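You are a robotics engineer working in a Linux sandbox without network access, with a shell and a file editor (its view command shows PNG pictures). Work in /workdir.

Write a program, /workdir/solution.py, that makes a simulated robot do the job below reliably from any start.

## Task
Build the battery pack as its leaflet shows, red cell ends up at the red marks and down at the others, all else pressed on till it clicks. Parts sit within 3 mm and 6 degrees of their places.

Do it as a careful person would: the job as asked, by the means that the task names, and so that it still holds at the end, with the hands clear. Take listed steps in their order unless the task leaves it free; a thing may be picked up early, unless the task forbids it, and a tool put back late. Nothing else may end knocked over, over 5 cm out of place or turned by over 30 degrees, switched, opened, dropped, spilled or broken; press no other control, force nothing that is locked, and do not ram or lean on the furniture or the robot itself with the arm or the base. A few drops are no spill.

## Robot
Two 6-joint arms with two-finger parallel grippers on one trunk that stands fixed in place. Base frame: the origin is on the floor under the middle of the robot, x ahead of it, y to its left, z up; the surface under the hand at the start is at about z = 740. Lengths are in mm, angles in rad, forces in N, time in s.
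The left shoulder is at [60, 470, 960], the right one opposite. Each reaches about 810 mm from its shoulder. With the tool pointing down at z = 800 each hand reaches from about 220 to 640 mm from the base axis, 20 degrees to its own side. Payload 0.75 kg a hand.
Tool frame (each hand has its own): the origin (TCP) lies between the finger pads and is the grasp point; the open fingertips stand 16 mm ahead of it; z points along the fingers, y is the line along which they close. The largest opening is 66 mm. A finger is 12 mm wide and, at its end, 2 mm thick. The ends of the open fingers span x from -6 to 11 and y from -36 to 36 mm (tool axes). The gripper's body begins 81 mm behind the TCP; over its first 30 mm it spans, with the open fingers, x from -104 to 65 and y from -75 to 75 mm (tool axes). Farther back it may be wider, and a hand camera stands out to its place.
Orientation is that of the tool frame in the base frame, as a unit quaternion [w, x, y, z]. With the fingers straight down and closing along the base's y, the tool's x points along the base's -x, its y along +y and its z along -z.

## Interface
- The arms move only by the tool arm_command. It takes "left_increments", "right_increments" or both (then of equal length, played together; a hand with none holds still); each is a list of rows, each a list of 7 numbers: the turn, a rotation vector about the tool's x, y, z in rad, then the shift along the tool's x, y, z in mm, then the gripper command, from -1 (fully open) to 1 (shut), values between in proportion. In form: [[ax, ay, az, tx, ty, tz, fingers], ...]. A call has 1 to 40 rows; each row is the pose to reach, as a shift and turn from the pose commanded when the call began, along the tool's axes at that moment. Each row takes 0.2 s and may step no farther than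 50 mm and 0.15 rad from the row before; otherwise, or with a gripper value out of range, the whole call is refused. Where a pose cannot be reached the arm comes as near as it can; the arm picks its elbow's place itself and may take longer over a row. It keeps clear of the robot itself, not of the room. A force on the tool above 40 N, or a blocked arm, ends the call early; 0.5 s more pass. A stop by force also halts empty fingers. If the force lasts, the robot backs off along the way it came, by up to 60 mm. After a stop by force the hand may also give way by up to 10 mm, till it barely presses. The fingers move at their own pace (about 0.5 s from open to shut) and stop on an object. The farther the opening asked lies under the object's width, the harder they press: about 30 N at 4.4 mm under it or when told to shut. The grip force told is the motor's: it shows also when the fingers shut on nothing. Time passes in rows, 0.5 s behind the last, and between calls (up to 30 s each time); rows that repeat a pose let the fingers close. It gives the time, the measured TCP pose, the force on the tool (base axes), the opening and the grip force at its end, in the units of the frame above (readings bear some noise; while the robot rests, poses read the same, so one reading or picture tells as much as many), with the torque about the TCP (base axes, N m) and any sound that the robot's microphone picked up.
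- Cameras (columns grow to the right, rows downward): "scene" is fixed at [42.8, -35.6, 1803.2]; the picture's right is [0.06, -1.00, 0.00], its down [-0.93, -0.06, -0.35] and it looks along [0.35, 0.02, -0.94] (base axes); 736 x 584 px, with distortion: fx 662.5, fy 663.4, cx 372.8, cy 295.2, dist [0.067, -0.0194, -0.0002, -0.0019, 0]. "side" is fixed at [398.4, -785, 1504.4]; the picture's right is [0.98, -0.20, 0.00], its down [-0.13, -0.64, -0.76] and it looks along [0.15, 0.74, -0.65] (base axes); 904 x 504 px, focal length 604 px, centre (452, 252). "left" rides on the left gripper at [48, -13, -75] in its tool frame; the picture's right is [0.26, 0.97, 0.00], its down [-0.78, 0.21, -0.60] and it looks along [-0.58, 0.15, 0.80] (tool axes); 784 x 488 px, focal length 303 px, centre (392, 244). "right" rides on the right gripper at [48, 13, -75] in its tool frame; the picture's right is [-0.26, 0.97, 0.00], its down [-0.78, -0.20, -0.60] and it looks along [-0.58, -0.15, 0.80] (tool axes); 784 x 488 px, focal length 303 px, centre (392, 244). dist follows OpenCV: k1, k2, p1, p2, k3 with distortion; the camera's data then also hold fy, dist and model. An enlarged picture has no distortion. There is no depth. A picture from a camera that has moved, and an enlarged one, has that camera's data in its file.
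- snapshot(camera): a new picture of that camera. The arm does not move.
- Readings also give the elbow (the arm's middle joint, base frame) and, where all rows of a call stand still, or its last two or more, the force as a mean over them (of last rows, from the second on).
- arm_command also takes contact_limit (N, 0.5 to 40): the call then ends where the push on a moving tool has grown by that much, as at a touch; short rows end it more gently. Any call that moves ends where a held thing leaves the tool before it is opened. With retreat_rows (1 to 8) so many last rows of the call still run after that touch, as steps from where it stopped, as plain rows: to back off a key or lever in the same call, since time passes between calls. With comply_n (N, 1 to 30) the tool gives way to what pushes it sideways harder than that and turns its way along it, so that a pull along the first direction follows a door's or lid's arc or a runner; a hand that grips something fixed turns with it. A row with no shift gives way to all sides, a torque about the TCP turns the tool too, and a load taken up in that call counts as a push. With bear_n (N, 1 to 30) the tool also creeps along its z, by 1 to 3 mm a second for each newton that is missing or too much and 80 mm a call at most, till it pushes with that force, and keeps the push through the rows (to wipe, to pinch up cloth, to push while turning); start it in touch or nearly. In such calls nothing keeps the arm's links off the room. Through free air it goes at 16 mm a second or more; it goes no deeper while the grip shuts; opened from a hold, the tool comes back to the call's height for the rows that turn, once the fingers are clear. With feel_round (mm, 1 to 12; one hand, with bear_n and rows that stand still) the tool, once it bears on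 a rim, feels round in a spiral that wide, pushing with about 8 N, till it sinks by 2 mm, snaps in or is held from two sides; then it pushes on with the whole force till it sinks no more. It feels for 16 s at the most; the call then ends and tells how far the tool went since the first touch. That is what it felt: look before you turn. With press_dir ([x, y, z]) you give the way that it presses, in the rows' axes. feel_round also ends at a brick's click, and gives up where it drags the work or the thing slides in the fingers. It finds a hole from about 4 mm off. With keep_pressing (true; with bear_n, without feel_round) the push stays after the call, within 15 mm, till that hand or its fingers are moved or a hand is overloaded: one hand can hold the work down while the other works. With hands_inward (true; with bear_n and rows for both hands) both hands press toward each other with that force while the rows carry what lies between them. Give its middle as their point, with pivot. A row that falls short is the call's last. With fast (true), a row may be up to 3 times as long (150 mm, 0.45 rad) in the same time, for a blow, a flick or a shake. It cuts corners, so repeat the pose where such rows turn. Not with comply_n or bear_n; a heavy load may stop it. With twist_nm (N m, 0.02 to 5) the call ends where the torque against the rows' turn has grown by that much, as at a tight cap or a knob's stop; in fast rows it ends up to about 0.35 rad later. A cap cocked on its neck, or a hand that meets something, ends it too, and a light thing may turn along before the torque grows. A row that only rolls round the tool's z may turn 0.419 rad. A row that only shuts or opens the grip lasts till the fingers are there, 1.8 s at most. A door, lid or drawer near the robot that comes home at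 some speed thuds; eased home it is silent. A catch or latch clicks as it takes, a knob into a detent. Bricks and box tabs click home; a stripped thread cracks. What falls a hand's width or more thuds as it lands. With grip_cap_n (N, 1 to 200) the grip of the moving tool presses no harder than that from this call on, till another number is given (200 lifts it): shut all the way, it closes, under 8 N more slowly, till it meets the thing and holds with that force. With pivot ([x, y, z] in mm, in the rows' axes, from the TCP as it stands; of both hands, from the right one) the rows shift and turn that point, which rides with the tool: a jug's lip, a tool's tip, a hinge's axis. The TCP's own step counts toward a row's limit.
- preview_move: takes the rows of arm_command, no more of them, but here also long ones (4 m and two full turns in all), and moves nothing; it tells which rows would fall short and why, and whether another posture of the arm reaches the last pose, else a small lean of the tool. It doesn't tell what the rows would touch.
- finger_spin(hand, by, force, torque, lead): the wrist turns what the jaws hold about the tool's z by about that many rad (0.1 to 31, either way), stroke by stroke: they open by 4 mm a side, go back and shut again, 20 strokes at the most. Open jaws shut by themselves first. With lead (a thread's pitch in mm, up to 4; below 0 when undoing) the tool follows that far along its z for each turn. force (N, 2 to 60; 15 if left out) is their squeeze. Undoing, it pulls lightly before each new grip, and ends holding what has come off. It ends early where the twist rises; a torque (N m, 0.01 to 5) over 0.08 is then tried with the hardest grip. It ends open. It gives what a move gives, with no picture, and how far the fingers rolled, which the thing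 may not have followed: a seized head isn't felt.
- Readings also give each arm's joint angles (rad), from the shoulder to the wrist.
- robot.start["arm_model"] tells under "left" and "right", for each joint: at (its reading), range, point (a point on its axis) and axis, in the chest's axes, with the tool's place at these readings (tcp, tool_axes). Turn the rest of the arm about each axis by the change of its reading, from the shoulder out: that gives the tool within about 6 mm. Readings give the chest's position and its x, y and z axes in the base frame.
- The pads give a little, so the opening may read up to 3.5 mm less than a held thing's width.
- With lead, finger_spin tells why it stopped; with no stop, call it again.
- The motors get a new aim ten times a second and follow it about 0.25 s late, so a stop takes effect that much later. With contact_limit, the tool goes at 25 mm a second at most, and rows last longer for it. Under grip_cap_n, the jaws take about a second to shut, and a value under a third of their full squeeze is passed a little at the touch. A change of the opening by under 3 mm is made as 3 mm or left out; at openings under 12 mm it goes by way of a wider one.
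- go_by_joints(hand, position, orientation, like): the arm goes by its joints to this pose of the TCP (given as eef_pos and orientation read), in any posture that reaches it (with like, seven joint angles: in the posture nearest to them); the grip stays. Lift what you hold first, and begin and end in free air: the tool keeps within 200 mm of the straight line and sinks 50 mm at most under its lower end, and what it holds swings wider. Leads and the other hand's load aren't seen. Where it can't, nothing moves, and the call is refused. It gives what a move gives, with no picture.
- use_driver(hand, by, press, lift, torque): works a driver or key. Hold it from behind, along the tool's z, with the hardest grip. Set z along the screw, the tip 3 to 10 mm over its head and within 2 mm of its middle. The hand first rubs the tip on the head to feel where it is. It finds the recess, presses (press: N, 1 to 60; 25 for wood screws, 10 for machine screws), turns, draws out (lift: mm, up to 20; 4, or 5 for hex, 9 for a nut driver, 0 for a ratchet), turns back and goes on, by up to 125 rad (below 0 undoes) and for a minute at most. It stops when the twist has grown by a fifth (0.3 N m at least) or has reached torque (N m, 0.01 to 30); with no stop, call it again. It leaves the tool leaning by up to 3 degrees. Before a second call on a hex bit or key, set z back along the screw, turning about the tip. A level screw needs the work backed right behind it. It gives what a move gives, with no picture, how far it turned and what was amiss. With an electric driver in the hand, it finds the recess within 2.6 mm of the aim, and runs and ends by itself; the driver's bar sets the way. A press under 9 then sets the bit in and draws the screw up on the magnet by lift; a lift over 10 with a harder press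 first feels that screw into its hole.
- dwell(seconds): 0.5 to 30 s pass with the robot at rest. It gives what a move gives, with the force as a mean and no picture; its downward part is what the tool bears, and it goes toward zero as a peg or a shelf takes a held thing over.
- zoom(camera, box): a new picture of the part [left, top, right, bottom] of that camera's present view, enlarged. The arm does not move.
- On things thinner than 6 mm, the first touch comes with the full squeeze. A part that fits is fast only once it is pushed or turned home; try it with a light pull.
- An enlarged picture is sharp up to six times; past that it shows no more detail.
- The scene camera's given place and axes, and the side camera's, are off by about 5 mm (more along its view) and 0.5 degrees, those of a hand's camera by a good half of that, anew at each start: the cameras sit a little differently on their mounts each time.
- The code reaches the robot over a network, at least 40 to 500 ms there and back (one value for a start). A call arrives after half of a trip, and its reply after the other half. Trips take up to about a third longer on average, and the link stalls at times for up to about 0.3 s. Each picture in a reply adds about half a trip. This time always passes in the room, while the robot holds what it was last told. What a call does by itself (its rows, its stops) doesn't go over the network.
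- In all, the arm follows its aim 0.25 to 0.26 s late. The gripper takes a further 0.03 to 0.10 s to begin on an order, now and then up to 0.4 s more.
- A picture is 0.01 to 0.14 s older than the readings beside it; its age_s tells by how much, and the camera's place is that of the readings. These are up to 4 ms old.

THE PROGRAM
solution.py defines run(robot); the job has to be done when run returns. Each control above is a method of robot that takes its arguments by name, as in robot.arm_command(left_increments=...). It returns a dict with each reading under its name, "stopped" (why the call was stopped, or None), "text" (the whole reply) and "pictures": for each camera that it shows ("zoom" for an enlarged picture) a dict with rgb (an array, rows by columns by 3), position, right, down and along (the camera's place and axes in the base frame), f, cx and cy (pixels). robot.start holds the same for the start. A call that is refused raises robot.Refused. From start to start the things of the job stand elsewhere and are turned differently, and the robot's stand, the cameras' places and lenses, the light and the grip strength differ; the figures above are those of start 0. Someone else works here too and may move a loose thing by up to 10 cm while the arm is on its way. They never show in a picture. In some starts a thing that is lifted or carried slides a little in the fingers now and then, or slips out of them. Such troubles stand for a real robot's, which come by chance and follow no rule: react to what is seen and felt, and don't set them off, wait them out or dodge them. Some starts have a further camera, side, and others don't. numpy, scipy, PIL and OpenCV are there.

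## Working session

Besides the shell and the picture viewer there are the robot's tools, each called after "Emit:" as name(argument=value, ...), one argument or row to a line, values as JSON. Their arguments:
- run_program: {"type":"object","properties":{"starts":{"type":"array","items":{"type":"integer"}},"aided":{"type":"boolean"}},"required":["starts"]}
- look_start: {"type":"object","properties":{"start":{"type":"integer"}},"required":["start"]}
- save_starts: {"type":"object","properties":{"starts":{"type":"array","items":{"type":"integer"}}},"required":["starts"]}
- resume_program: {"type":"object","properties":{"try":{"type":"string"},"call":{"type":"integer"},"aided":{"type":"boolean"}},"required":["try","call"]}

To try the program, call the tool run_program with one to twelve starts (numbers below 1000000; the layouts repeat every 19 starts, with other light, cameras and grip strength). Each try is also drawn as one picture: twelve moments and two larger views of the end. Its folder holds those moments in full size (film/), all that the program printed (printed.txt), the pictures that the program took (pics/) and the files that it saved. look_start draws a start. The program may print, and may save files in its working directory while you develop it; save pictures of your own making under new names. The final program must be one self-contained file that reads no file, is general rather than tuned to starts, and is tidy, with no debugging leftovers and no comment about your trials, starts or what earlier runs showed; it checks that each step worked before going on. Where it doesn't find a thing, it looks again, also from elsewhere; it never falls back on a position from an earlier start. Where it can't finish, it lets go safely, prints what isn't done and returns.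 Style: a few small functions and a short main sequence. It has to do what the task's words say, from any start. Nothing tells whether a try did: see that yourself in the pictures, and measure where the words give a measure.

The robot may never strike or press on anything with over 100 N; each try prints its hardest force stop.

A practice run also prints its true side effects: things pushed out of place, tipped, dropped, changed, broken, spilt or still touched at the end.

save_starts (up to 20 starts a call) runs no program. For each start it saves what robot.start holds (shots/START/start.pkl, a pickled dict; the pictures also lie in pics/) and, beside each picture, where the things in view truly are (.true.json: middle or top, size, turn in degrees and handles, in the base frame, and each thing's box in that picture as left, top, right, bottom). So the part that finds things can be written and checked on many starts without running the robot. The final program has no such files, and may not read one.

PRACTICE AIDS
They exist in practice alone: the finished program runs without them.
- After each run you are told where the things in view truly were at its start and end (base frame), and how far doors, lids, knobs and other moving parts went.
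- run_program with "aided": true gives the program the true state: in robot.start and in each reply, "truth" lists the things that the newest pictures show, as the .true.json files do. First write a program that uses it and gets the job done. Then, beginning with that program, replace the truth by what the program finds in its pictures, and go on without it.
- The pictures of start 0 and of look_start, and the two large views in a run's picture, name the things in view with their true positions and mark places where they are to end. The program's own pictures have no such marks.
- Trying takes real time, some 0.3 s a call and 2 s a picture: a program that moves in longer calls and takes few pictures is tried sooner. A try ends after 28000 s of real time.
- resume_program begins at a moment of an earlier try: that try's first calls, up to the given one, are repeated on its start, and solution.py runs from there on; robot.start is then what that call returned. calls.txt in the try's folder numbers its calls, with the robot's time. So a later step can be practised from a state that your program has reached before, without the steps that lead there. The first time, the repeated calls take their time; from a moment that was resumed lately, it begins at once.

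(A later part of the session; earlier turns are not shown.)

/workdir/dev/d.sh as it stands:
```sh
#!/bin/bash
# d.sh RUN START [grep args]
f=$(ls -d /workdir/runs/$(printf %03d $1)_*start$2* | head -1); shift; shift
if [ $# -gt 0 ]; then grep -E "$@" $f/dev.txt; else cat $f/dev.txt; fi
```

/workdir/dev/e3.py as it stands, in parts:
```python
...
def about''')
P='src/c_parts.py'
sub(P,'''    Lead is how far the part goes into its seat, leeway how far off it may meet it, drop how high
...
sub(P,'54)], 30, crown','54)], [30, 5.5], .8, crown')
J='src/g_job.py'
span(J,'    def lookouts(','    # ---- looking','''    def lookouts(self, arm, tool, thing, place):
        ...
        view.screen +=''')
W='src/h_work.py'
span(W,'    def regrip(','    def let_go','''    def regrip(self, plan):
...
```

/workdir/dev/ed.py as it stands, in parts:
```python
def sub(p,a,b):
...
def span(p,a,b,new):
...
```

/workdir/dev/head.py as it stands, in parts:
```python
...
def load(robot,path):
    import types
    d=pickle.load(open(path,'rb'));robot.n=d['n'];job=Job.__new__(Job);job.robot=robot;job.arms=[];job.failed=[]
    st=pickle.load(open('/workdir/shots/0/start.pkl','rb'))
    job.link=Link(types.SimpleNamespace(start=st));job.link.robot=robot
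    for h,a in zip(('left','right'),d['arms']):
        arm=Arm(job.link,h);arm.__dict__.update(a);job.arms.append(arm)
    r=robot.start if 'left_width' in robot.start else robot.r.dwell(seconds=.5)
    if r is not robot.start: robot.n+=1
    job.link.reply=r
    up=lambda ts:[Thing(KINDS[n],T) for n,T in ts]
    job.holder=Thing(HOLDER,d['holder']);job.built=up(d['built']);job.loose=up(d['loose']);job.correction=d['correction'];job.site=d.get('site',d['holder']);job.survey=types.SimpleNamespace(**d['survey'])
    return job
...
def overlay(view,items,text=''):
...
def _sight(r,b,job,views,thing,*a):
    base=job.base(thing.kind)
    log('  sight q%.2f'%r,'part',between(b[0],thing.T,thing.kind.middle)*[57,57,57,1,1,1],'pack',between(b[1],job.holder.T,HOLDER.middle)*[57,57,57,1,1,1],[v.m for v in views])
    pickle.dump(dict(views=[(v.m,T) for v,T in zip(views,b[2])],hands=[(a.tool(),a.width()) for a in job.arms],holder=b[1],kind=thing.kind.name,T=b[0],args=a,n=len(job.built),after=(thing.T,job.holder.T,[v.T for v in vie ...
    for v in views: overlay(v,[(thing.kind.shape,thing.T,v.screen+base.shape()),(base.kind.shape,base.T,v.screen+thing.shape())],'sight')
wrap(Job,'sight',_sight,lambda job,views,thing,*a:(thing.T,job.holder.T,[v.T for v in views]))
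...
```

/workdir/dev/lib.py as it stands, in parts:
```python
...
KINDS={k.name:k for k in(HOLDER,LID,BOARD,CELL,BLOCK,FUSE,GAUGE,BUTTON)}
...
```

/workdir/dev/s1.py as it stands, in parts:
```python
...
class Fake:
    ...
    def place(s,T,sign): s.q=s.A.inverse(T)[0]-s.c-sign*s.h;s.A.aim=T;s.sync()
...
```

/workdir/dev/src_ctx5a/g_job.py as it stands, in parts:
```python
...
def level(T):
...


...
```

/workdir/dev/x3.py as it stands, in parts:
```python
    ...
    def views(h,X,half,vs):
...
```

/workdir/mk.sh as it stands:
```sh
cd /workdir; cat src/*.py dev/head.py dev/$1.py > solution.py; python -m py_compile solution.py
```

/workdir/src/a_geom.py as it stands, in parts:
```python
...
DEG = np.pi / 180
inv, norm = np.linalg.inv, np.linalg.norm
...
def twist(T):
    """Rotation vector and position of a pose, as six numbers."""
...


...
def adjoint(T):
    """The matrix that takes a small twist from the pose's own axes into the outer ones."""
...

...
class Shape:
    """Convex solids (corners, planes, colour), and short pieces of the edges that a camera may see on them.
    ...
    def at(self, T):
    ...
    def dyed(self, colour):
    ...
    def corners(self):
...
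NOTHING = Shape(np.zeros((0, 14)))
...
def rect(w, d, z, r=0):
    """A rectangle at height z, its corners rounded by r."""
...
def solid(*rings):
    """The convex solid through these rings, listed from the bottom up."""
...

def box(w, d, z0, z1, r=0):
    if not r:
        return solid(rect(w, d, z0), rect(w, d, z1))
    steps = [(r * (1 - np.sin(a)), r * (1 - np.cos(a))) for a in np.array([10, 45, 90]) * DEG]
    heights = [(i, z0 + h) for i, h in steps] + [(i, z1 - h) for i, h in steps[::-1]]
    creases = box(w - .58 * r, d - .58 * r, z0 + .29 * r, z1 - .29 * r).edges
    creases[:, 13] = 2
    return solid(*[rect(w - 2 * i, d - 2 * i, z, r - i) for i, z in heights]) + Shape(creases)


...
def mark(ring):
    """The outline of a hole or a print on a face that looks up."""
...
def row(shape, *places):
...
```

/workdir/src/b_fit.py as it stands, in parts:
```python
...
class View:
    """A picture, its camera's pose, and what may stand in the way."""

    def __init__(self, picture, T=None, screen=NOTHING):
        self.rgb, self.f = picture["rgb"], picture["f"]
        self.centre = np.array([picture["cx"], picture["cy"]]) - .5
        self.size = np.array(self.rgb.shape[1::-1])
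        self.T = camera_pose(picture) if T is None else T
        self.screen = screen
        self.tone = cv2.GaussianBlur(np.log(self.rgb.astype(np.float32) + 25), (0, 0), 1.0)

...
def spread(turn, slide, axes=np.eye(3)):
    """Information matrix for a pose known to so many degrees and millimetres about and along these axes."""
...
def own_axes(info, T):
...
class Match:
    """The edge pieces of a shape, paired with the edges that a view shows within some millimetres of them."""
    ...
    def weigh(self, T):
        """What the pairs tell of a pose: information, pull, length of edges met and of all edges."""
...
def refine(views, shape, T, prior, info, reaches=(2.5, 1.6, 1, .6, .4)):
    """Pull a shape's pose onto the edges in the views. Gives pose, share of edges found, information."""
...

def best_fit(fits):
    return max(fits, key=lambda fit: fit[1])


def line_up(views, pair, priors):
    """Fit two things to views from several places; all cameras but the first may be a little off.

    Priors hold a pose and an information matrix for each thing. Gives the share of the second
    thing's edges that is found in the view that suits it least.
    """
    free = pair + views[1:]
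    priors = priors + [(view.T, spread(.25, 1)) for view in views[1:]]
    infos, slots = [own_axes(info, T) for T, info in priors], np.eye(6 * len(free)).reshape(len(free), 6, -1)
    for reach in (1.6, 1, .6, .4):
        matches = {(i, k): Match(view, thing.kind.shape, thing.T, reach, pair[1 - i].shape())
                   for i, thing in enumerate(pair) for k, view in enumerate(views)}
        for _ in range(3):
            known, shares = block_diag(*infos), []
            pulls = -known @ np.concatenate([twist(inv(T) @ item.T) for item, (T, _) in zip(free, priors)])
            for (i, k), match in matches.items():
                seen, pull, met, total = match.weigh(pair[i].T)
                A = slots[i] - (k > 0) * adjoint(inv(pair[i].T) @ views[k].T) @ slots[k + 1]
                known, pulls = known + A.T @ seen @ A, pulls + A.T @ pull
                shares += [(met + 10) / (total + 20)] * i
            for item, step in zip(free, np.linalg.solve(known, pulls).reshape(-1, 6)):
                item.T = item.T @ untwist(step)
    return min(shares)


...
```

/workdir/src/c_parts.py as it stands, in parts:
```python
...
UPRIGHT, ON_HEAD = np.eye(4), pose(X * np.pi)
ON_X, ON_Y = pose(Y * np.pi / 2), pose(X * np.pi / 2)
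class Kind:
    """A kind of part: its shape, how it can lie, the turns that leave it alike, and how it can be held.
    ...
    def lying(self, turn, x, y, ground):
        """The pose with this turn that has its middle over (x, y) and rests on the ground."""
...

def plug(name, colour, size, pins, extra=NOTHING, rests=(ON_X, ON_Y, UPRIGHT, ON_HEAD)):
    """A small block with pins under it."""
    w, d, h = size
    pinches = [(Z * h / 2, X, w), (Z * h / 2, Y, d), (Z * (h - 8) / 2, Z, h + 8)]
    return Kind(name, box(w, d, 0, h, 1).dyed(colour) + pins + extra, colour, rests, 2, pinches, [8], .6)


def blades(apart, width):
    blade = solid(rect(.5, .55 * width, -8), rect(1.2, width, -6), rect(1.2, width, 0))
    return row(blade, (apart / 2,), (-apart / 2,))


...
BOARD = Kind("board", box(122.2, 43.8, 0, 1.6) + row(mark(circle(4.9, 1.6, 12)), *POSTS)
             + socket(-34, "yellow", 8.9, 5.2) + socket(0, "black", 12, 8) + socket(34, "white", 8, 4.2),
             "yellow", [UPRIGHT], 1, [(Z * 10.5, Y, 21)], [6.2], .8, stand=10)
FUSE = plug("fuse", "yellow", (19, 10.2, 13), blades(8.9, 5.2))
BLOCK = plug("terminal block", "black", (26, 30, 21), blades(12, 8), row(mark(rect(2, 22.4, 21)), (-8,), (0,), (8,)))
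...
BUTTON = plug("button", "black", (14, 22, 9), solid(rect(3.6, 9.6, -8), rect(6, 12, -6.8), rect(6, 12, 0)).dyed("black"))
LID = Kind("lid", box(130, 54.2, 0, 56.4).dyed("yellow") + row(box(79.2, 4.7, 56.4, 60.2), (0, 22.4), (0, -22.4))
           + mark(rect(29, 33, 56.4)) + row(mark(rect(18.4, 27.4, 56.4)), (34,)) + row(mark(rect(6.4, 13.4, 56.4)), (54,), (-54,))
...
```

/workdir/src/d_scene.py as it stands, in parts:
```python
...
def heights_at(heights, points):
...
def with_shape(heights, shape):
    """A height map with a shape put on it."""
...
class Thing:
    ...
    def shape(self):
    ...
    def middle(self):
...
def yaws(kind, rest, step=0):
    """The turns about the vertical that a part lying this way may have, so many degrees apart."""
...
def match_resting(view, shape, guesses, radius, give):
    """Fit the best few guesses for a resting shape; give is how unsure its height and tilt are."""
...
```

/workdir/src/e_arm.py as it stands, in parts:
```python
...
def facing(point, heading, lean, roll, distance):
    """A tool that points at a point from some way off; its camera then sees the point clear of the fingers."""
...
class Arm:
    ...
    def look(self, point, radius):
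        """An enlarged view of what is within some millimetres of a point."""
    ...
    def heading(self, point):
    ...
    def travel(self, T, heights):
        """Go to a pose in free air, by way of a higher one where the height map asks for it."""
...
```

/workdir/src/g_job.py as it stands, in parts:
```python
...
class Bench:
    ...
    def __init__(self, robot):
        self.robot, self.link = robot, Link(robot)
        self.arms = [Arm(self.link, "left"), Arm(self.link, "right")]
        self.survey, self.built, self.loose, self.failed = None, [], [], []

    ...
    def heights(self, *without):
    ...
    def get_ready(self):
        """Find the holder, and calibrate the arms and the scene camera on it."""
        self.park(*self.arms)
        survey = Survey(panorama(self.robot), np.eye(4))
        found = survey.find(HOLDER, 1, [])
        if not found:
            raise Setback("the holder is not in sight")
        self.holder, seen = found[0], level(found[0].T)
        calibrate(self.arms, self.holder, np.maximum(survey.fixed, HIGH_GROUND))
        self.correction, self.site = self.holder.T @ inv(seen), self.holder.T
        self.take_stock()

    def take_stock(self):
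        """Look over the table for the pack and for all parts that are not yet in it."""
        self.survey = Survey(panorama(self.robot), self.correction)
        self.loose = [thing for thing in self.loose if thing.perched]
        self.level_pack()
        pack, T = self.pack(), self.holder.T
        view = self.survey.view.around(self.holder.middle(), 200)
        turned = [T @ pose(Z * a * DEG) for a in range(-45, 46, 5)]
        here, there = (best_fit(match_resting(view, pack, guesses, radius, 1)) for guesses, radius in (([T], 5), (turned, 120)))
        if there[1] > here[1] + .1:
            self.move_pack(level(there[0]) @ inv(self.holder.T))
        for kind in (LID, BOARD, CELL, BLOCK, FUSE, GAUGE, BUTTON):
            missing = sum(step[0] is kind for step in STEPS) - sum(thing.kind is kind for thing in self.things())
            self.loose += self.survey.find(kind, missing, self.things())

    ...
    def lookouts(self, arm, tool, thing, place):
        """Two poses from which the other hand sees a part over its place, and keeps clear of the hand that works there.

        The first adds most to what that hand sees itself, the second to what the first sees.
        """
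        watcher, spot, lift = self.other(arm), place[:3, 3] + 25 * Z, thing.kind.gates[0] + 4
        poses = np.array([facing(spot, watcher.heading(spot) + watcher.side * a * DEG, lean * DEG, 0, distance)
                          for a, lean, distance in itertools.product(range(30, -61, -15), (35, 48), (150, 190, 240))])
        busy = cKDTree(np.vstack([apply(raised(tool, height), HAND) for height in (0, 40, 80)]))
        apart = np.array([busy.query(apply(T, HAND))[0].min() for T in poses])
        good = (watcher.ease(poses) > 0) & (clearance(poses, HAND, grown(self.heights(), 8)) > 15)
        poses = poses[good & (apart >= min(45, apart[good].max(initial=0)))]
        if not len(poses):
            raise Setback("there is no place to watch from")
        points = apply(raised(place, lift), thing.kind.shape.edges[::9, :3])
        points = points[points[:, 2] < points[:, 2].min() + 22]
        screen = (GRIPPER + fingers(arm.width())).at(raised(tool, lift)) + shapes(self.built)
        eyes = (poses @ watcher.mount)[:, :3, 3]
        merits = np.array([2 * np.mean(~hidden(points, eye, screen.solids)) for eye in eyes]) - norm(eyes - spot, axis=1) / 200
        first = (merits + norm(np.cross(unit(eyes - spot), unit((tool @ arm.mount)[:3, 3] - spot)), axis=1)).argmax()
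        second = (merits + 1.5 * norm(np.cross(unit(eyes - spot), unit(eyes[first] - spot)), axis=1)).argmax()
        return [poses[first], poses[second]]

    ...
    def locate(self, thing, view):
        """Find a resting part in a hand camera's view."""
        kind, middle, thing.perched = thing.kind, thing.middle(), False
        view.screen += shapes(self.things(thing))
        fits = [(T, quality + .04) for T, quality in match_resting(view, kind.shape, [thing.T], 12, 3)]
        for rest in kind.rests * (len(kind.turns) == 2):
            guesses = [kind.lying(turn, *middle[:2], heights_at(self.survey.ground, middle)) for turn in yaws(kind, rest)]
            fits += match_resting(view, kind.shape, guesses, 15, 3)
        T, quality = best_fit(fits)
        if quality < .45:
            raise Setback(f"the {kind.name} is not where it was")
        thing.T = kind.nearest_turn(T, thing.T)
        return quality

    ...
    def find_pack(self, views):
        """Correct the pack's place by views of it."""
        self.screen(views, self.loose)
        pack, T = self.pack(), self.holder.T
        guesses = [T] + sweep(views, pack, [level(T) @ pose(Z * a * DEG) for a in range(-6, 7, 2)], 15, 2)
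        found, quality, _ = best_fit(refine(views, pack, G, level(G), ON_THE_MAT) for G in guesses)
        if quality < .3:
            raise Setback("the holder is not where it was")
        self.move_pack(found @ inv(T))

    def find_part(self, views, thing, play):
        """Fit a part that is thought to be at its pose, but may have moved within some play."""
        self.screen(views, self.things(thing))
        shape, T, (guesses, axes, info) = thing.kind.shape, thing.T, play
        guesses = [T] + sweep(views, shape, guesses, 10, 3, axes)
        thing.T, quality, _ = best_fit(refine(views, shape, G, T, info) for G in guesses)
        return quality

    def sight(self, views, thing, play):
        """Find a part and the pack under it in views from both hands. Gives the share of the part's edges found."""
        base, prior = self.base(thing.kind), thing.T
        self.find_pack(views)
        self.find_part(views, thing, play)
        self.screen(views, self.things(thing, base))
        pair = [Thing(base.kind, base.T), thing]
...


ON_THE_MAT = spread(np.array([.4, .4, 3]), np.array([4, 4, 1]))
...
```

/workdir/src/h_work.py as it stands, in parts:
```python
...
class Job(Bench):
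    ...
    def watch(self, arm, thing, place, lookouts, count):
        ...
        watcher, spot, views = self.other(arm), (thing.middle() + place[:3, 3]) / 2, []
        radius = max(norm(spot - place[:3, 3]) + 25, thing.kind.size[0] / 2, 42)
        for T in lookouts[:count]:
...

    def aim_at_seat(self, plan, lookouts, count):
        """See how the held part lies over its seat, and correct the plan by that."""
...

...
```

View /workdir/v/a.png

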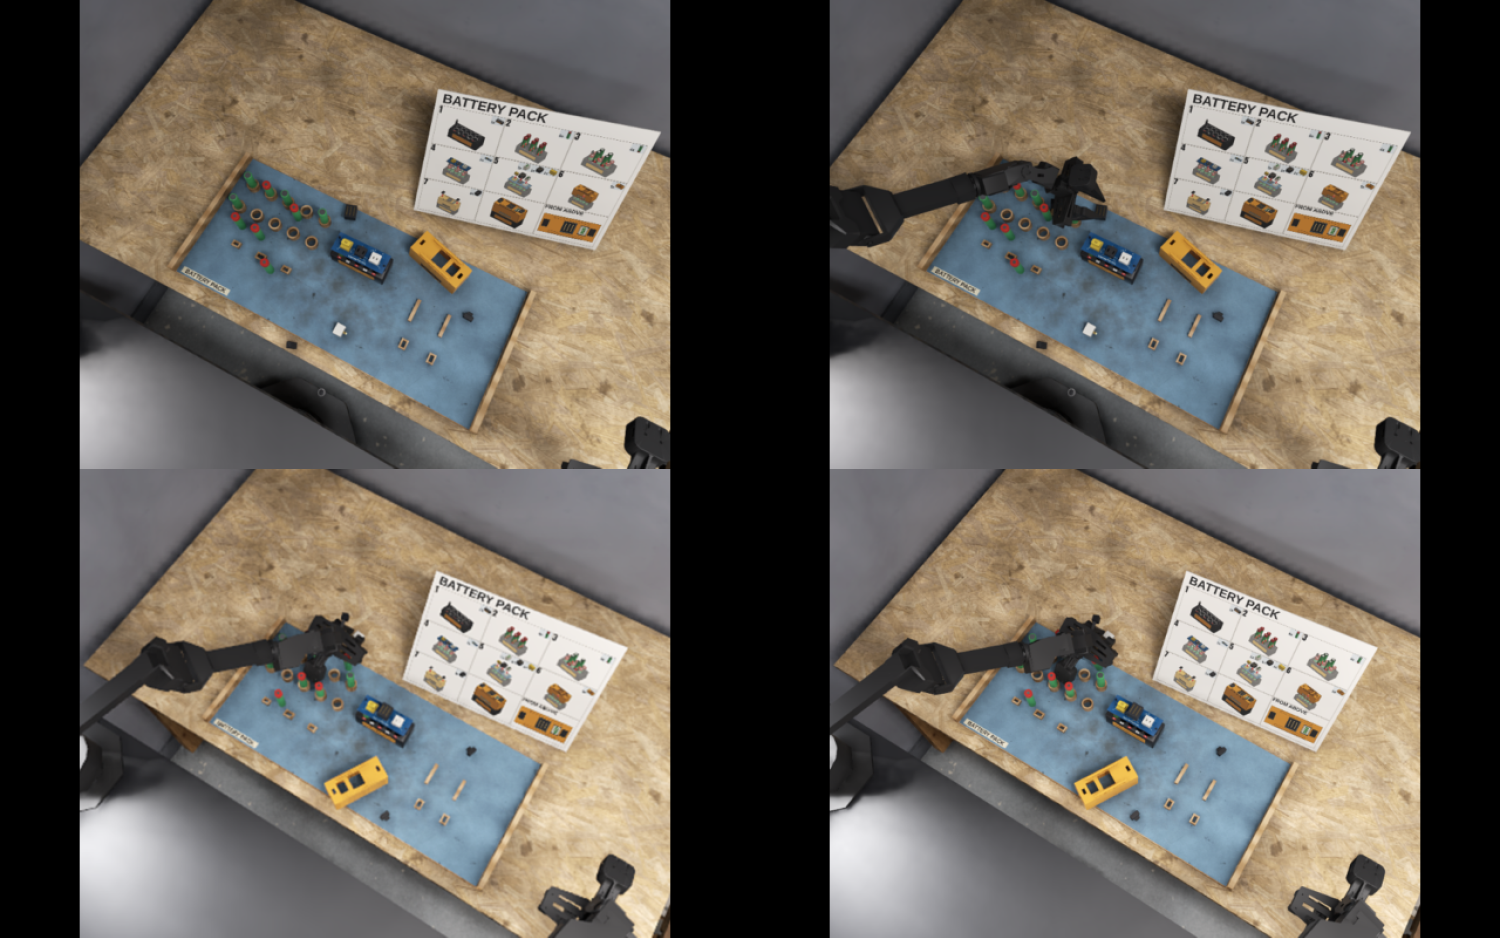

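```bash
cd /workdir/dev && cat > e4.py <<'E'
from ed import *
sub('src/a_geom.py','def box(w, d, z0, z1, r=0):\n','def box(w, d, z0, z1, r=0, creased=True):\n    """A block with edges rounded by r; if creased, these show inside its outline too."""\n')
sub('src/a_geom.py','''    return solid(*[rect(w - 2 * i, d - 2 * i, z, r - i) for i, z in heights]) + Shape(creases)''',
 '''    return solid(*[rect(w - 2 * i, d - 2 * i, z, r - i) for i, z in heights]) + (Shape(creases) if creased else NOTHING)''')
span('src/c_parts.py','def plug(','def blades','''def plug(name, colour, body, pins, prints=NOTHING):
    """A small block with pins under it."""
    (w, d, h), lead = np.ptp(body.corners(), axis=0).round(1), -pins.corners()[:, 2].min()
    pinches = [(Z * h / 2, X, w), (Z * h / 2, Y, d), (Z * (h - lead) / 2, Z, h + lead)]
    return Kind(name, body.dyed(colour) + pins + prints, colour, (ON_X, ON_Y, UPRIGHT, ON_HEAD), 2, pinches, [lead], .6)


''')
span('src/c_parts.py','FUSE = plug','LID = Kind','''FUSE = plug("fuse", "yellow", box(19, 10.2, 0, 13, 1), blades(8.9, 5.2))
BLOCK = plug("terminal block", "black", box(26, 30, 0, 21, 1), blades(12, 8), row(mark(rect(2, 22.4, 21)), (-8,), (0,), (8,)))
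GAUGE = plug("gauge", "white", box(16, 24, 0, 20, 1), blades(8, 4.2),
             row(mark(rect(7.2, 3.2, 20)), *[(0, y) for y in (-7.5, -2.5, 2.5, 7.5)]))
BUTTON = plug("button", "black", box(14, 22, 0, 10, 1.25, False),
              solid(rect(3.8, 9.8, -7), rect(6, 12, -5.9), rect(6, 12, 0)).dyed("black"))
''')
sub('src/b_fit.py','''    """A picture, its camera's pose, and what may stand in the way."""
''','''    """A picture, its camera's pose, and what may stand in the way. Back takes a held part to where it was at the time."""

    back = np.eye(4)
''')
span('src/b_fit.py','def best_fit','def line_up','''def best_fit(fits, habit=0):
    """The fit that finds most of its edges; the first one is favoured by habit."""
    return max(enumerate(fits), key=lambda item: item[1][1] + habit * (item[0] == 0))[1]


''')
span('src/b_fit.py','    free = pair + views[1:]','            for item, step in','''    def placed(i, k):
        return views[k].back @ pair[i].T if i else pair[i].T

    free = pair + views[1:]
    priors = priors + [(view.T, spread(.25, 1)) for view in views[1:]]
    infos, slots = [own_axes(info, T) for T, info in priors], np.eye(6 * len(free)).reshape(len(free), 6, -1)
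    for reach in (2.2, 1.6, 1, .6, .4):
        matches = {(i, k): Match(view, thing.kind.shape, placed(i, k), reach, pair[1 - i].kind.shape.at(placed(1 - i, k)))
                   for i, thing in enumerate(pair) for k, view in enumerate(views)}
        for _ in range(3):
            known, shares = block_diag(*infos), []
            pulls = -known @ np.concatenate([twist(inv(T) @ item.T) for item, (T, _) in zip(free, priors)])
            for (i, k), match in matches.items():
                seen, pull, met, total = match.weigh(placed(i, k))
                A = slots[i] - (k > 0) * adjoint(inv(placed(i, k)) @ views[k].T) @ slots[k + 1]
                known, pulls = known + A.T @ seen @ A, pulls + A.T @ pull
                shares += [(met + 10) / (total + 20)] * i
'''.replace('(2.2, 1.6','(1.6'))
g='src/g_job.py'
sub(g,'self.survey, self.built, self.loose, self.failed = None, [], [], []','self.survey, self.stands, self.built, self.loose, self.failed = None, NOTHING, [], [], []')
sub(g,'''        self.take_stock()

    def take_stock''','''        self.take_stock()
        self.stands = sum((box(90, 56, -BOARD.stand, 0).at(thing.T) for thing in self.loose if thing.kind is BOARD), NOTHING)
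        self.survey.fixed = with_shape(self.survey.fixed, self.stands)

    def take_stock''')
sub(g,'''        self.loose = [thing for thing in self.loose if thing.perched]
''','''        self.survey.fixed = with_shape(self.survey.fixed, self.stands)
        self.loose = [thing for thing in self.loose if thing.perched]
''')
sub(g,'''        poses = np.array([facing(spot, watcher.heading(spot) + watcher.side * a * DEG, lean * DEG, 0, distance)
                          for a, lean, distance in itertools.product(range(30, -61, -15), (35, 48), (150, 190, 240))])''',
'''        poses = np.array([facing(spot, watcher.heading(spot) + watcher.side * a * DEG, lean * DEG, 0, far + norm(thing.kind.size) / 3)
                          for a, lean, far in itertools.product(range(30, -61, -15), (35, 48), (138, 178, 228))])''')
span(g,'''        fits = [(T, quality + .04)''','''        if quality < .45''','''        ground = heights_at(self.survey.ground, middle)
        fits = [best_fit(match_resting(view, kind.shape, [thing.T], 12, 3))]
        for rest in kind.rests * (len(kind.turns) == 2):
            fits += match_resting(view, kind.shape, [kind.lying(turn, *middle[:2], ground) for turn in yaws(kind, rest)], 15, 3)
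        if kind.stand:
            fits += match_resting(view, kind.shape, [kind.lying(level(thing.T), *middle[:2], ground)], 15, 3)
        T, quality = best_fit(fits, .04)
''')
sub(g,'best_fit(refine(views, pack, G, level(G), ON_THE_MAT) for G in guesses)','best_fit((refine(views, pack, G, level(G), ON_THE_MAT) for G in guesses), .08)')
sub(g,'best_fit(refine(views, shape, G, T, info) for G in guesses)','best_fit((refine(views, shape, G, T, info) for G in guesses), .02)')
sub(g,'self.find_part(views, thing, play)\n        self.screen','self.find_part([views[0], views[-1]], thing, play)\n        self.screen')
h='src/h_work.py'
span(h,'        radius = max(norm(spot - place','    def aim_at_seat','''        radius = max(norm(spot - place[:3, 3]) + 25, .6 * norm(thing.kind.size), 42)
        for T in lookouts[:count]:
            watcher.travel(T, self.heights())
            views.append((watcher.look(spot, radius), arm.tool()))
        for view, tool in views * bool(self.carried):
            view.back = tool @ inv(arm.tool())
        lookouts[:count] = lookouts[:count][::-1]
        return [arm.look(spot, radius)] + [view for view, _ in views]

''')
sub('dev/head.py',"for v in views: overlay(v,[(thing.kind.shape,thing.T,","for v in views: overlay(v,[(thing.kind.shape,v.back@thing.T,")
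sub('dev/head.py',"after=(thing.T","back=[v.back for v in views],after=(thing.T")
sub('dev/head.py',"job.failed=[]\n","job.failed=[];job.stands=NOTHING\n")
E
python e4.py && cd .. && bash mk.sh x0 && cd dev && python -c "
from lib import *
for k in KINDS.values(): print(k.name,k.size,k.gates,np.unique(k.widths))"
```

```text
holder [130.    54.    76.15] () [54]
lid [130.   54.2  60.2] [30, 5.5] [54]
board [122.2  43.8  12.1] [6.2] [21]
cell [18.5 18.5 65.1] [40] [18.4]
terminal block [26.   30.   28.98] [np.float64(8.0)] [26. 29. 30.]
fuse [19.   10.2  20.98] [np.float64(8.0)] [10.2 19.  21. ]
gauge [16.   24.   27.98] [np.float64(8.0)] [16. 24. 28.]
button [14.   22.   16.98] [np.float64(7.0)] [14. 17. 22.]
```

Emit:
run_program(
  starts=[38,39,41,47],
)

```text
start 38: the program ran to its end; ended at 916 s after 777 calls; force stops 0; side effects: none; picture: runs/030_start38/film.png
truly, at the start (base frame, mm): battery cell middle [578.0, 238.0, 783.0], turned -18.0 degrees; battery cell middle [556.0, 90.0, 783.0], turned -90.0 degrees; battery cell middle [473.0, 125.0, 783.0], turned 41.0 degrees; battery cell middle [496.0, 282.0, 783.0], turned -90.0 degrees; battery cell middle [654.0, 113.0, 749.0], turned -85.0 degrees; battery cell middle [466.0, 191.0, 783.0], turned 149.0 degrees; battery cell middle [556.0, 186.0, 783.0], turned -90.0 degrees; battery cell middle [496.0, 90.0, 783.0], turned -90.0 degrees; battery cell middle [556.0, 282.0, 783.0], turned -90.0 degrees; battery cell middle [456.0, 252.0, 783.0], turned -130.0 degrees; protection board middle [466.0, -220.0, 767.0], turned -90.0 degrees; blade fuse middle [605.0, -8.0, 756.0], turned 27.0 degrees; terminal block middle [313.0, 50.0, 765.0], turned 7.0 degrees; charge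 gauge middle [618.0, 199.0, 759.0], turned -11.0 degrees; battery lid middle [467.0, -336.0, 781.0], turned 4.0 degrees; release button middle [327.0, 94.0, 758.0], turned -164.0 degrees
truly, at the end (base frame, mm): battery cell middle [500.0, -27.0, 787.0], turned -13.0 degrees; battery cell middle [520.0, -69.0, 787.0], turned 151.0 degrees; battery cell middle [473.0, 125.0, 783.0], turned 41.0 degrees; battery cell middle [500.0, -69.0, 787.0], turned 175.0 degrees; battery cell middle [521.0, -27.0, 787.0], turned -157.0 degrees; battery cell middle [466.0, 191.0, 783.0], turned 149.0 degrees; battery cell middle [500.0, -6.0, 787.0], turned -137.0 degrees; battery cell middle [500.0, 15.0, 787.0], turned -97.0 degrees; battery cell middle [520.0, -6.0, 787.0], turned 152.0 degrees; battery cell middle [521.0, 15.0, 787.0], turned 102.0 degrees; protection board middle [466.0, -220.0, 767.0], turned -90.0 degrees; blade fuse middle [400.0, 52.0, 760.0], turned 169.0 degrees; terminal block middle [313.0, 50.0, 765.0], turned 7.0 degrees; charge gauge middle [618.0, 199.0, 759.0], turned -11.0 degrees; battery lid middle [467.0, -336.0, 781.0], turned 3.0 degrees; release button middle [327.0, 94.0, 758.0], turned -164.0 degrees
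setback: the cell is out of reach
setback: the cell is not where it was
setback: the cell is out of reach
setback: the cell is out of reach
setback: the cell is out of reach
setback: the cell is out of reach
setback: the cell is out of reach
setback: the cell is out of reach
setback: the cell is out of reach
not done: cell, cell, board, fuse, terminal block, gauge, lid, button, button

start 39: the program ran to its end; ended at 1710 s after 1513 calls; force stops 1, the hardest at 40 N; side effects: none; picture: runs/030_start39/film.png
truly, at the start (base frame, mm): battery cell middle [556.0, 234.0, 783.0], turned -90.0 degrees; battery cell middle [556.0, 90.0, 783.0], turned -90.0 degrees; battery cell middle [469.0, 125.0, 783.0], turned -57.0 degrees; battery cell middle [496.0, 282.0, 783.0], turned -90.0 degrees; battery cell middle [587.0, 132.0, 783.0], turned -63.0 degrees; battery cell middle [452.0, 174.0, 783.0], turned 129.0 degrees; battery cell middle [556.0, 186.0, 783.0], turned -90.0 degrees; battery cell middle [459.0, 17.0, 783.0], turned 123.0 degrees; battery cell middle [556.0, 282.0, 783.0], turned -90.0 degrees; battery cell middle [433.0, 239.0, 783.0], turned -55.0 degrees; protection board middle [466.0, -220.0, 767.0], turned -90.0 degrees; blade fuse middle [280.0, 21.0, 745.0], turned 42.0 degrees; terminal block middle [381.0, -144.0, 765.0], turned 108.0 degrees; charge gauge middle [391.0, -2.0, 759.0], turned 105.0 degrees; battery lid middle [561.0, -220.0, 781.0], turned -90.0 degrees; release button middle [572.0, 31.0, 758.0], turned 132.0 degrees
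truly, at the end (base frame, mm): battery cell middle [501.0, -29.0, 788.0], turned -46.0 degrees; battery cell middle [501.0, -8.0, 787.0], turned 29.0 degrees; battery cell middle [522.0, 13.0, 787.0], turned -148.0 degrees; battery cell middle [522.0, -8.0, 788.0], turned -4.0 degrees; battery cell middle [522.0, -29.0, 788.0], turned -123.0 degrees; battery cell middle [500.0, -71.0, 787.0], turned -5.0 degrees; battery cell middle [500.0, -49.0, 787.0], turned -34.0 degrees; battery cell middle [502.0, 14.0, 787.0], turned 140.0 degrees; battery cell middle [521.0, -50.0, 787.0], turned 122.0 degrees; battery cell middle [521.0, -71.0, 787.0], turned -166.0 degrees; protection board middle [511.0, -29.0, 827.0], turned -91.0 degrees; blade fuse middle [512.0, 5.0, 835.0], turned 87.0 degrees; terminal block middle [513.0, -28.0, 841.0], turned 89.0 degrees; charge gauge middle [510.0, -63.0, 839.0], turned -92.0 degrees; battery lid middle [512.0, -29.0, 829.0], turned -91.0 degrees; release button middle [355.0, -65.0, 758.0], turned 59.0 degrees
setback: the cell is not where it was
setback: the cell is not in the fingers
setback: the fuse is not in the fingers
setback: the terminal block is not seen in the fingers
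setback: the lid is not in its place
setback: the lid is out of reach
setback: the lid is out of reach
setback: the lid is out of reach
setback: the lid is out of reach
setback: the lid is out of reach
setback: the lid is out of reach
setback: the lid is out of reach
not done: lid, button, button

start 41: the program ran to its end; ended at 1351 s after 1002 calls; force stops 0; side effects: none; picture: runs/030_start41/film.png
truly, at the start (base frame, mm): battery cell middle [613.0, 259.0, 783.0], turned 37.0 degrees; battery cell middle [556.0, 90.0, 783.0], turned -90.0 degrees; battery cell middle [496.0, 138.0, 783.0], turned -90.0 degrees; battery cell middle [496.0, 282.0, 783.0], turned -90.0 degrees; battery cell middle [583.0, 124.0, 783.0], turned -161.0 degrees; battery cell middle [454.0, 217.0, 783.0], turned 82.0 degrees; battery cell middle [556.0, 186.0, 783.0], turned -90.0 degrees; battery cell middle [503.0, 60.0, 783.0], turned 11.0 degrees; battery cell middle [556.0, 282.0, 783.0], turned -90.0 degrees; battery cell middle [459.0, 265.0, 783.0], turned -135.0 degrees; protection board middle [466.0, -220.0, 767.0], turned -90.0 degrees; blade fuse middle [455.0, 72.0, 756.0], turned 89.0 degrees; terminal block middle [436.0, -32.0, 765.0], turned 139.0 degrees; charge gauge middle [627.0, 146.0, 756.0], turned 0.0 degrees; battery lid middle [534.0, -252.0, 781.0], turned 84.0 degrees; release button middle [419.0, 44.0, 758.0], turned 126.0 degrees
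truly, at the end (base frame, mm): battery cell middle [497.0, 12.0, 787.0], turned 101.0 degrees; battery cell middle [518.0, -50.0, 787.0], turned -75.0 degrees; battery cell middle [518.0, 13.0, 787.0], turned -45.0 degrees; battery cell middle [518.0, -9.0, 787.0], turned 163.0 degrees; battery cell middle [497.0, -30.0, 787.0], turned -155.0 degrees; battery cell middle [497.0, -71.0, 787.0], turned 113.0 degrees; battery cell middle [497.0, -8.0, 787.0], turned -17.0 degrees; battery cell middle [518.0, -30.0, 787.0], turned 30.0 degrees; battery cell middle [497.0, -51.0, 787.0], turned -17.0 degrees; battery cell middle [518.0, -71.0, 787.0], turned -144.0 degrees; protection board middle [507.0, -29.0, 827.0], turned -90.0 degrees; blade fuse middle [507.0, 5.0, 835.0], turned 89.0 degrees; terminal block middle [508.0, -29.0, 840.0], turned -90.0 degrees; charge gauge middle [629.0, 146.0, 755.0], turned 0.0 degrees; battery lid middle [534.0, -252.0, 781.0], turned 84.0 degrees; release button middle [419.0, 44.0, 758.0], turned 127.0 degrees
setback: the gauge is not where it was
setback: the gauge is not where it was
setback: the gauge is not where it was
setback: the gauge is not where it was
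setback: the gauge is not where it was
setback: the gauge is not where it was
setback: the gauge is not where it was
setback: the gauge is not where it was
not done: gauge, lid, button, button

start 47: the program ran to its end; ended at 1662 s after 1435 calls; force stops 0; side effects: none; picture: runs/030_start47/film.png
truly, at the start (base frame, mm): battery cell middle [654.0, 224.0, 749.0], turned 94.0 degrees; battery cell middle [556.0, 90.0, 783.0], turned -90.0 degrees; battery cell middle [496.0, 138.0, 783.0], turned -90.0 degrees; battery cell middle [496.0, 282.0, 783.0], turned -90.0 degrees; battery cell middle [614.0, 109.0, 783.0], turned 149.0 degrees; battery cell middle [496.0, 186.0, 783.0], turned -90.0 degrees; battery cell middle [556.0, 186.0, 783.0], turned -90.0 degrees; battery cell middle [472.0, 62.0, 783.0], turned 118.0 degrees; battery cell middle [556.0, 282.0, 783.0], turned -90.0 degrees; battery cell middle [460.0, 238.0, 783.0], turned -2.0 degrees; protection board middle [466.0, -220.0, 767.0], turned -90.0 degrees; blade fuse middle [273.0, -211.0, 745.0], turned 1.0 degrees; terminal block middle [435.0, 301.0, 765.0], turned -67.0 degrees; charge gauge middle [578.0, 51.0, 759.0], turned -134.0 degrees; battery lid middle [566.0, -315.0, 781.0], turned -106.0 degrees; release button middle [277.0, -101.0, 747.0], turned 148.0 degrees
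truly, at the end (base frame, mm): battery cell middle [529.0, -63.0, 787.0], turned -180.0 degrees; battery cell middle [528.0, -42.0, 787.0], turned -35.0 degrees; battery cell middle [527.0, -21.0, 787.0], turned 180.0 degrees; battery cell middle [505.0, -1.0, 787.0], turned 27.0 degrees; battery cell middle [509.0, -64.0, 787.0], turned 106.0 degrees; battery cell middle [504.0, 20.0, 787.0], turned 22.0 degrees; battery cell middle [507.0, -43.0, 787.0], turned -29.0 degrees; battery cell middle [507.0, -22.0, 787.0], turned 81.0 degrees; battery cell middle [526.0, 0.0, 787.0], turned -13.0 degrees; battery cell middle [526.0, 21.0, 787.0], turned -145.0 degrees; protection board middle [517.0, -21.0, 827.0], turned -87.0 degrees; blade fuse middle [515.0, 12.0, 836.0], turned -86.0 degrees; terminal block middle [516.0, -21.0, 840.0], turned 92.0 degrees; charge gauge middle [519.0, -56.0, 839.0], turned -87.0 degrees; battery lid middle [518.0, -22.0, 828.0], turned -87.0 degrees; release button middle [519.0, -76.0, 856.0], turned 92.0 degrees
setback: the lid is not seen in the fingers
```

```bash
cd /workdir; bash d.sh 30 38 | cut -c1-190 | grep -E "TAKEN|LAID|SETBACK|STOCK|BUILT|!!" | grep -v "fit SETB" | head -48
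```

```text
83 102s STOCK holder [  0.    0.  -88.7] [512.4 -22.1 751. ] li[ 476 -330  779] bo[ 472 -213  767] ce[651 125 750] ce[573 247 784] ce[451 259 784] ce[494  98 784] ce[550 290 784] ce[555  99 
102 142s TAKEN holder right relay 4.7 w 54 53.5 lean38 head91 camup tiltY0 [512. -22. 751.] -> lean38 head-0 camup tiltY0 [ 386. -112.  751.] tip [-2.9  0.  30.1]
123 167s LAID holder [ 386.6 -111.   789.1]
140 187s TAKEN fuse right relay 2.1 w 21.0 20.0 lean53 head27 camdn tiltY-0 [605.   4. 756.] -> lean37 head30 camup tiltY0 [399.  54. 760.] tip [-0.1 -1.3  2.5]
160 211s LAID fuse [399.9  57.3 760.5]
178 230s TAKEN holder right final 6.7 w 54 53.3 lean38 head0 camup tiltY-0 [ 387. -111.  751.] -> lean38 head91 camup tiltY-0 [512. -22. 751.] tip [-3.2  0.  29.1]
199 256s LAID holder [513.5 -21.3 789.1]
219 279s TAKEN cell left final 6.9 w 18.4 16.9 lean36 head5 camup tiltY-0 [494.  98. 784.] -> lean37 head1 camup tiltY0 [502.  20. 788.] tip [-0.   2.9 17.6]
247 307s BUILT 1 cell
266 330s TAKEN cell left final 5.5 w 18.4 16.9 lean30 head50 camup tiltY0 [451. 259. 783.] -> lean30 head-73 camup tiltY0 [522.  21. 788.] tip [-0.  -3.3 18. ]
295 360s BUILT 2 cell
315 385s TAKEN cell left final 6.9 w 18.4 16.9 lean30 head-63 camdn tiltY-0 [573. 247. 783.] -> lean30 head-58 camdn tiltY0 [502. -21. 787.] tip [-0.   2.6 17.3]
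342 413s BUILT 3 cell
360 438s TAKEN cell left relay 2.4 w 18.4 16.7 lean33 head-22 camup tiltY15 [651. 125. 750.] -> lean30 head-120 camup tiltY0 [362. 188. 760.] tip [ 0.  -1.1  1.9]
381 463s LAID cell [363.2 186.5 760.2]
399 483s TAKEN cell left final 5.1 w 18.4 16.7 lean30 head60 camup tiltY0 [363. 187. 760.] -> lean60 head-74 camdn tiltY0 [523. -20. 788.] tip [-0.  -4.8 18.6]
425 509s BUILT 4 cell
425 509s take SETBACK the cell is out of reach
438 519s STOCK holder [  0.    0.  -88.7] [510.8 -20.8 751. ] li[ 476 -330  779] bo[ 472 -213  767] ce[550 290 784] ce[490 289 784] ce[555  99 784] ce[552 195 784] ce[490 289 784] te[312  53
455 551s TAKEN cell left relay 2.3 w 22.4 16.7 lean0 head-173 camside tiltY-0 [490. 289. 783.] -> lean0 head104 camside tiltY-0 [350. 224. 784.] tip [-0.1  0.5 16. ]
476 575s LAID cell [351.7 220.5 783.5]
494 596s TAKEN cell left final 6.4 w 18.4 16.9 lean38 head-90 camdn tiltY0 [352. 221. 784.] -> lean38 head-59 camdn tiltY0 [501. -63. 788.] tip [ 0.  -3.7 18.1]
518 622s BUILT 5 cell
539 649s TAKEN cell left relay 3.0 w 18.4 16.7 lean62 head1 camdn tiltY-0 [555.  99. 784.] -> lean29 head-90 camup tiltY-0 [410. -76. 760.] tip [  0.   -4.8 -19. ]
560 673s LAID cell [412.4 -78.2 760.2]
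580 696s TAKEN cell right final 5.0 w 18.4 16.9 lean30 head90 camup tiltY0 [412. -78. 760.] -> lean60 head76 camdn tiltY0 [522. -61. 788.] tip [-0.  -3.6 19.9]
607 725s BUILT 6 cell
626 748s TAKEN cell left final 5.6 w 18.4 16.9 lean30 head17 camup tiltY-0 [552. 195. 784.] -> lean30 head-29 camup tiltY0 [501.   0. 788.] tip [ -0.    2.  -16.9]
654 776s BUILT 7 cell
674 802s TAKEN cell left final 5.5 w 18.4 16.9 lean29 head76 camdn tiltY-0 [550. 290. 784.] -> lean30 head-44 camdn tiltY-0 [521.   2. 788.] tip [  0.    1.7 -16.9]
700 829s BUILT 8 cell
706 839s locate SETBACK the cell is not where it was
706 839s take SETBACK the cell is not where it was
720 846s STOCK holder [ -0.   -0.  -89.1] [510.6 -19.1 751. ] li[ 476 -330  779] bo[ 472 -213  767] ce[ 509 -327  760] ce[ 509 -329  760] te[312  53 766] fu[400  57 761] ga[614 209 759] bu[3
720 846s take SETBACK the cell is out of reach
729 846s STOCK holder [ -0.   -0.  -89.1] [510.6 -19.1 751. ] li[ 476 -330  779] bo[ 472 -213  767] ce[ 509 -327  760] ce[ 509 -329  760] te[312  53 766] fu[400  57 761] ga[614 209 759] bu[3
729 846s take SETBACK the cell is out of reach
738 846s STOCK holder [  0.   -0.  -89.1] [510.6 -19.1 751. ] li[ 476 -330  779] bo[ 472 -213  767] ce[ 509 -327  760] ce[ 509 -329  760] te[312  53 766] fu[400  57 761] ga[614 209 759] bu[3
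738 846s take SETBACK the cell is out of reach
747 846s STOCK holder [  0.    0.  -89.1] [510.6 -19.1 751. ] li[ 476 -330  779] bo[ 472 -213  767] ce[ 509 -327  760] ce[ 509 -328  760] te[312  53 766] fu[400  57 761] ga[614 209 759] bu[3
747 846s take SETBACK the cell is out of reach
756 846s STOCK holder [ -0.   -0.  -89.1] [510.6 -19.1 751. ] li[ 476 -330  779] bo[ 472 -213  767] ce[ 508 -327  760] ce[ 509 -328  760] te[312  53 766] fu[400  57 761] ga[614 209 759] bu[3
756 846s take SETBACK the cell is out of reach
765 846s STOCK holder [  0.    0.  -89.1] [510.6 -19.1 751. ] li[ 476 -330  779] bo[ 472 -213  767] ce[ 509 -327  760] ce[ 509 -328  760] te[312  53 766] fu[400  57 761] ga[614 209 759] bu[3
765 846s take SETBACK the cell is out of reach
774 846s STOCK holder [  0.   -0.  -89.1] [510.6 -19.1 751. ] li[ 476 -330  779] bo[ 472 -213  767] ce[ 509 -327  760] ce[ 509 -328  760] te[312  53 766] fu[400  57 761] ga[614 209 759] bu[3
774 846s take SETBACK the cell is out of reach
```

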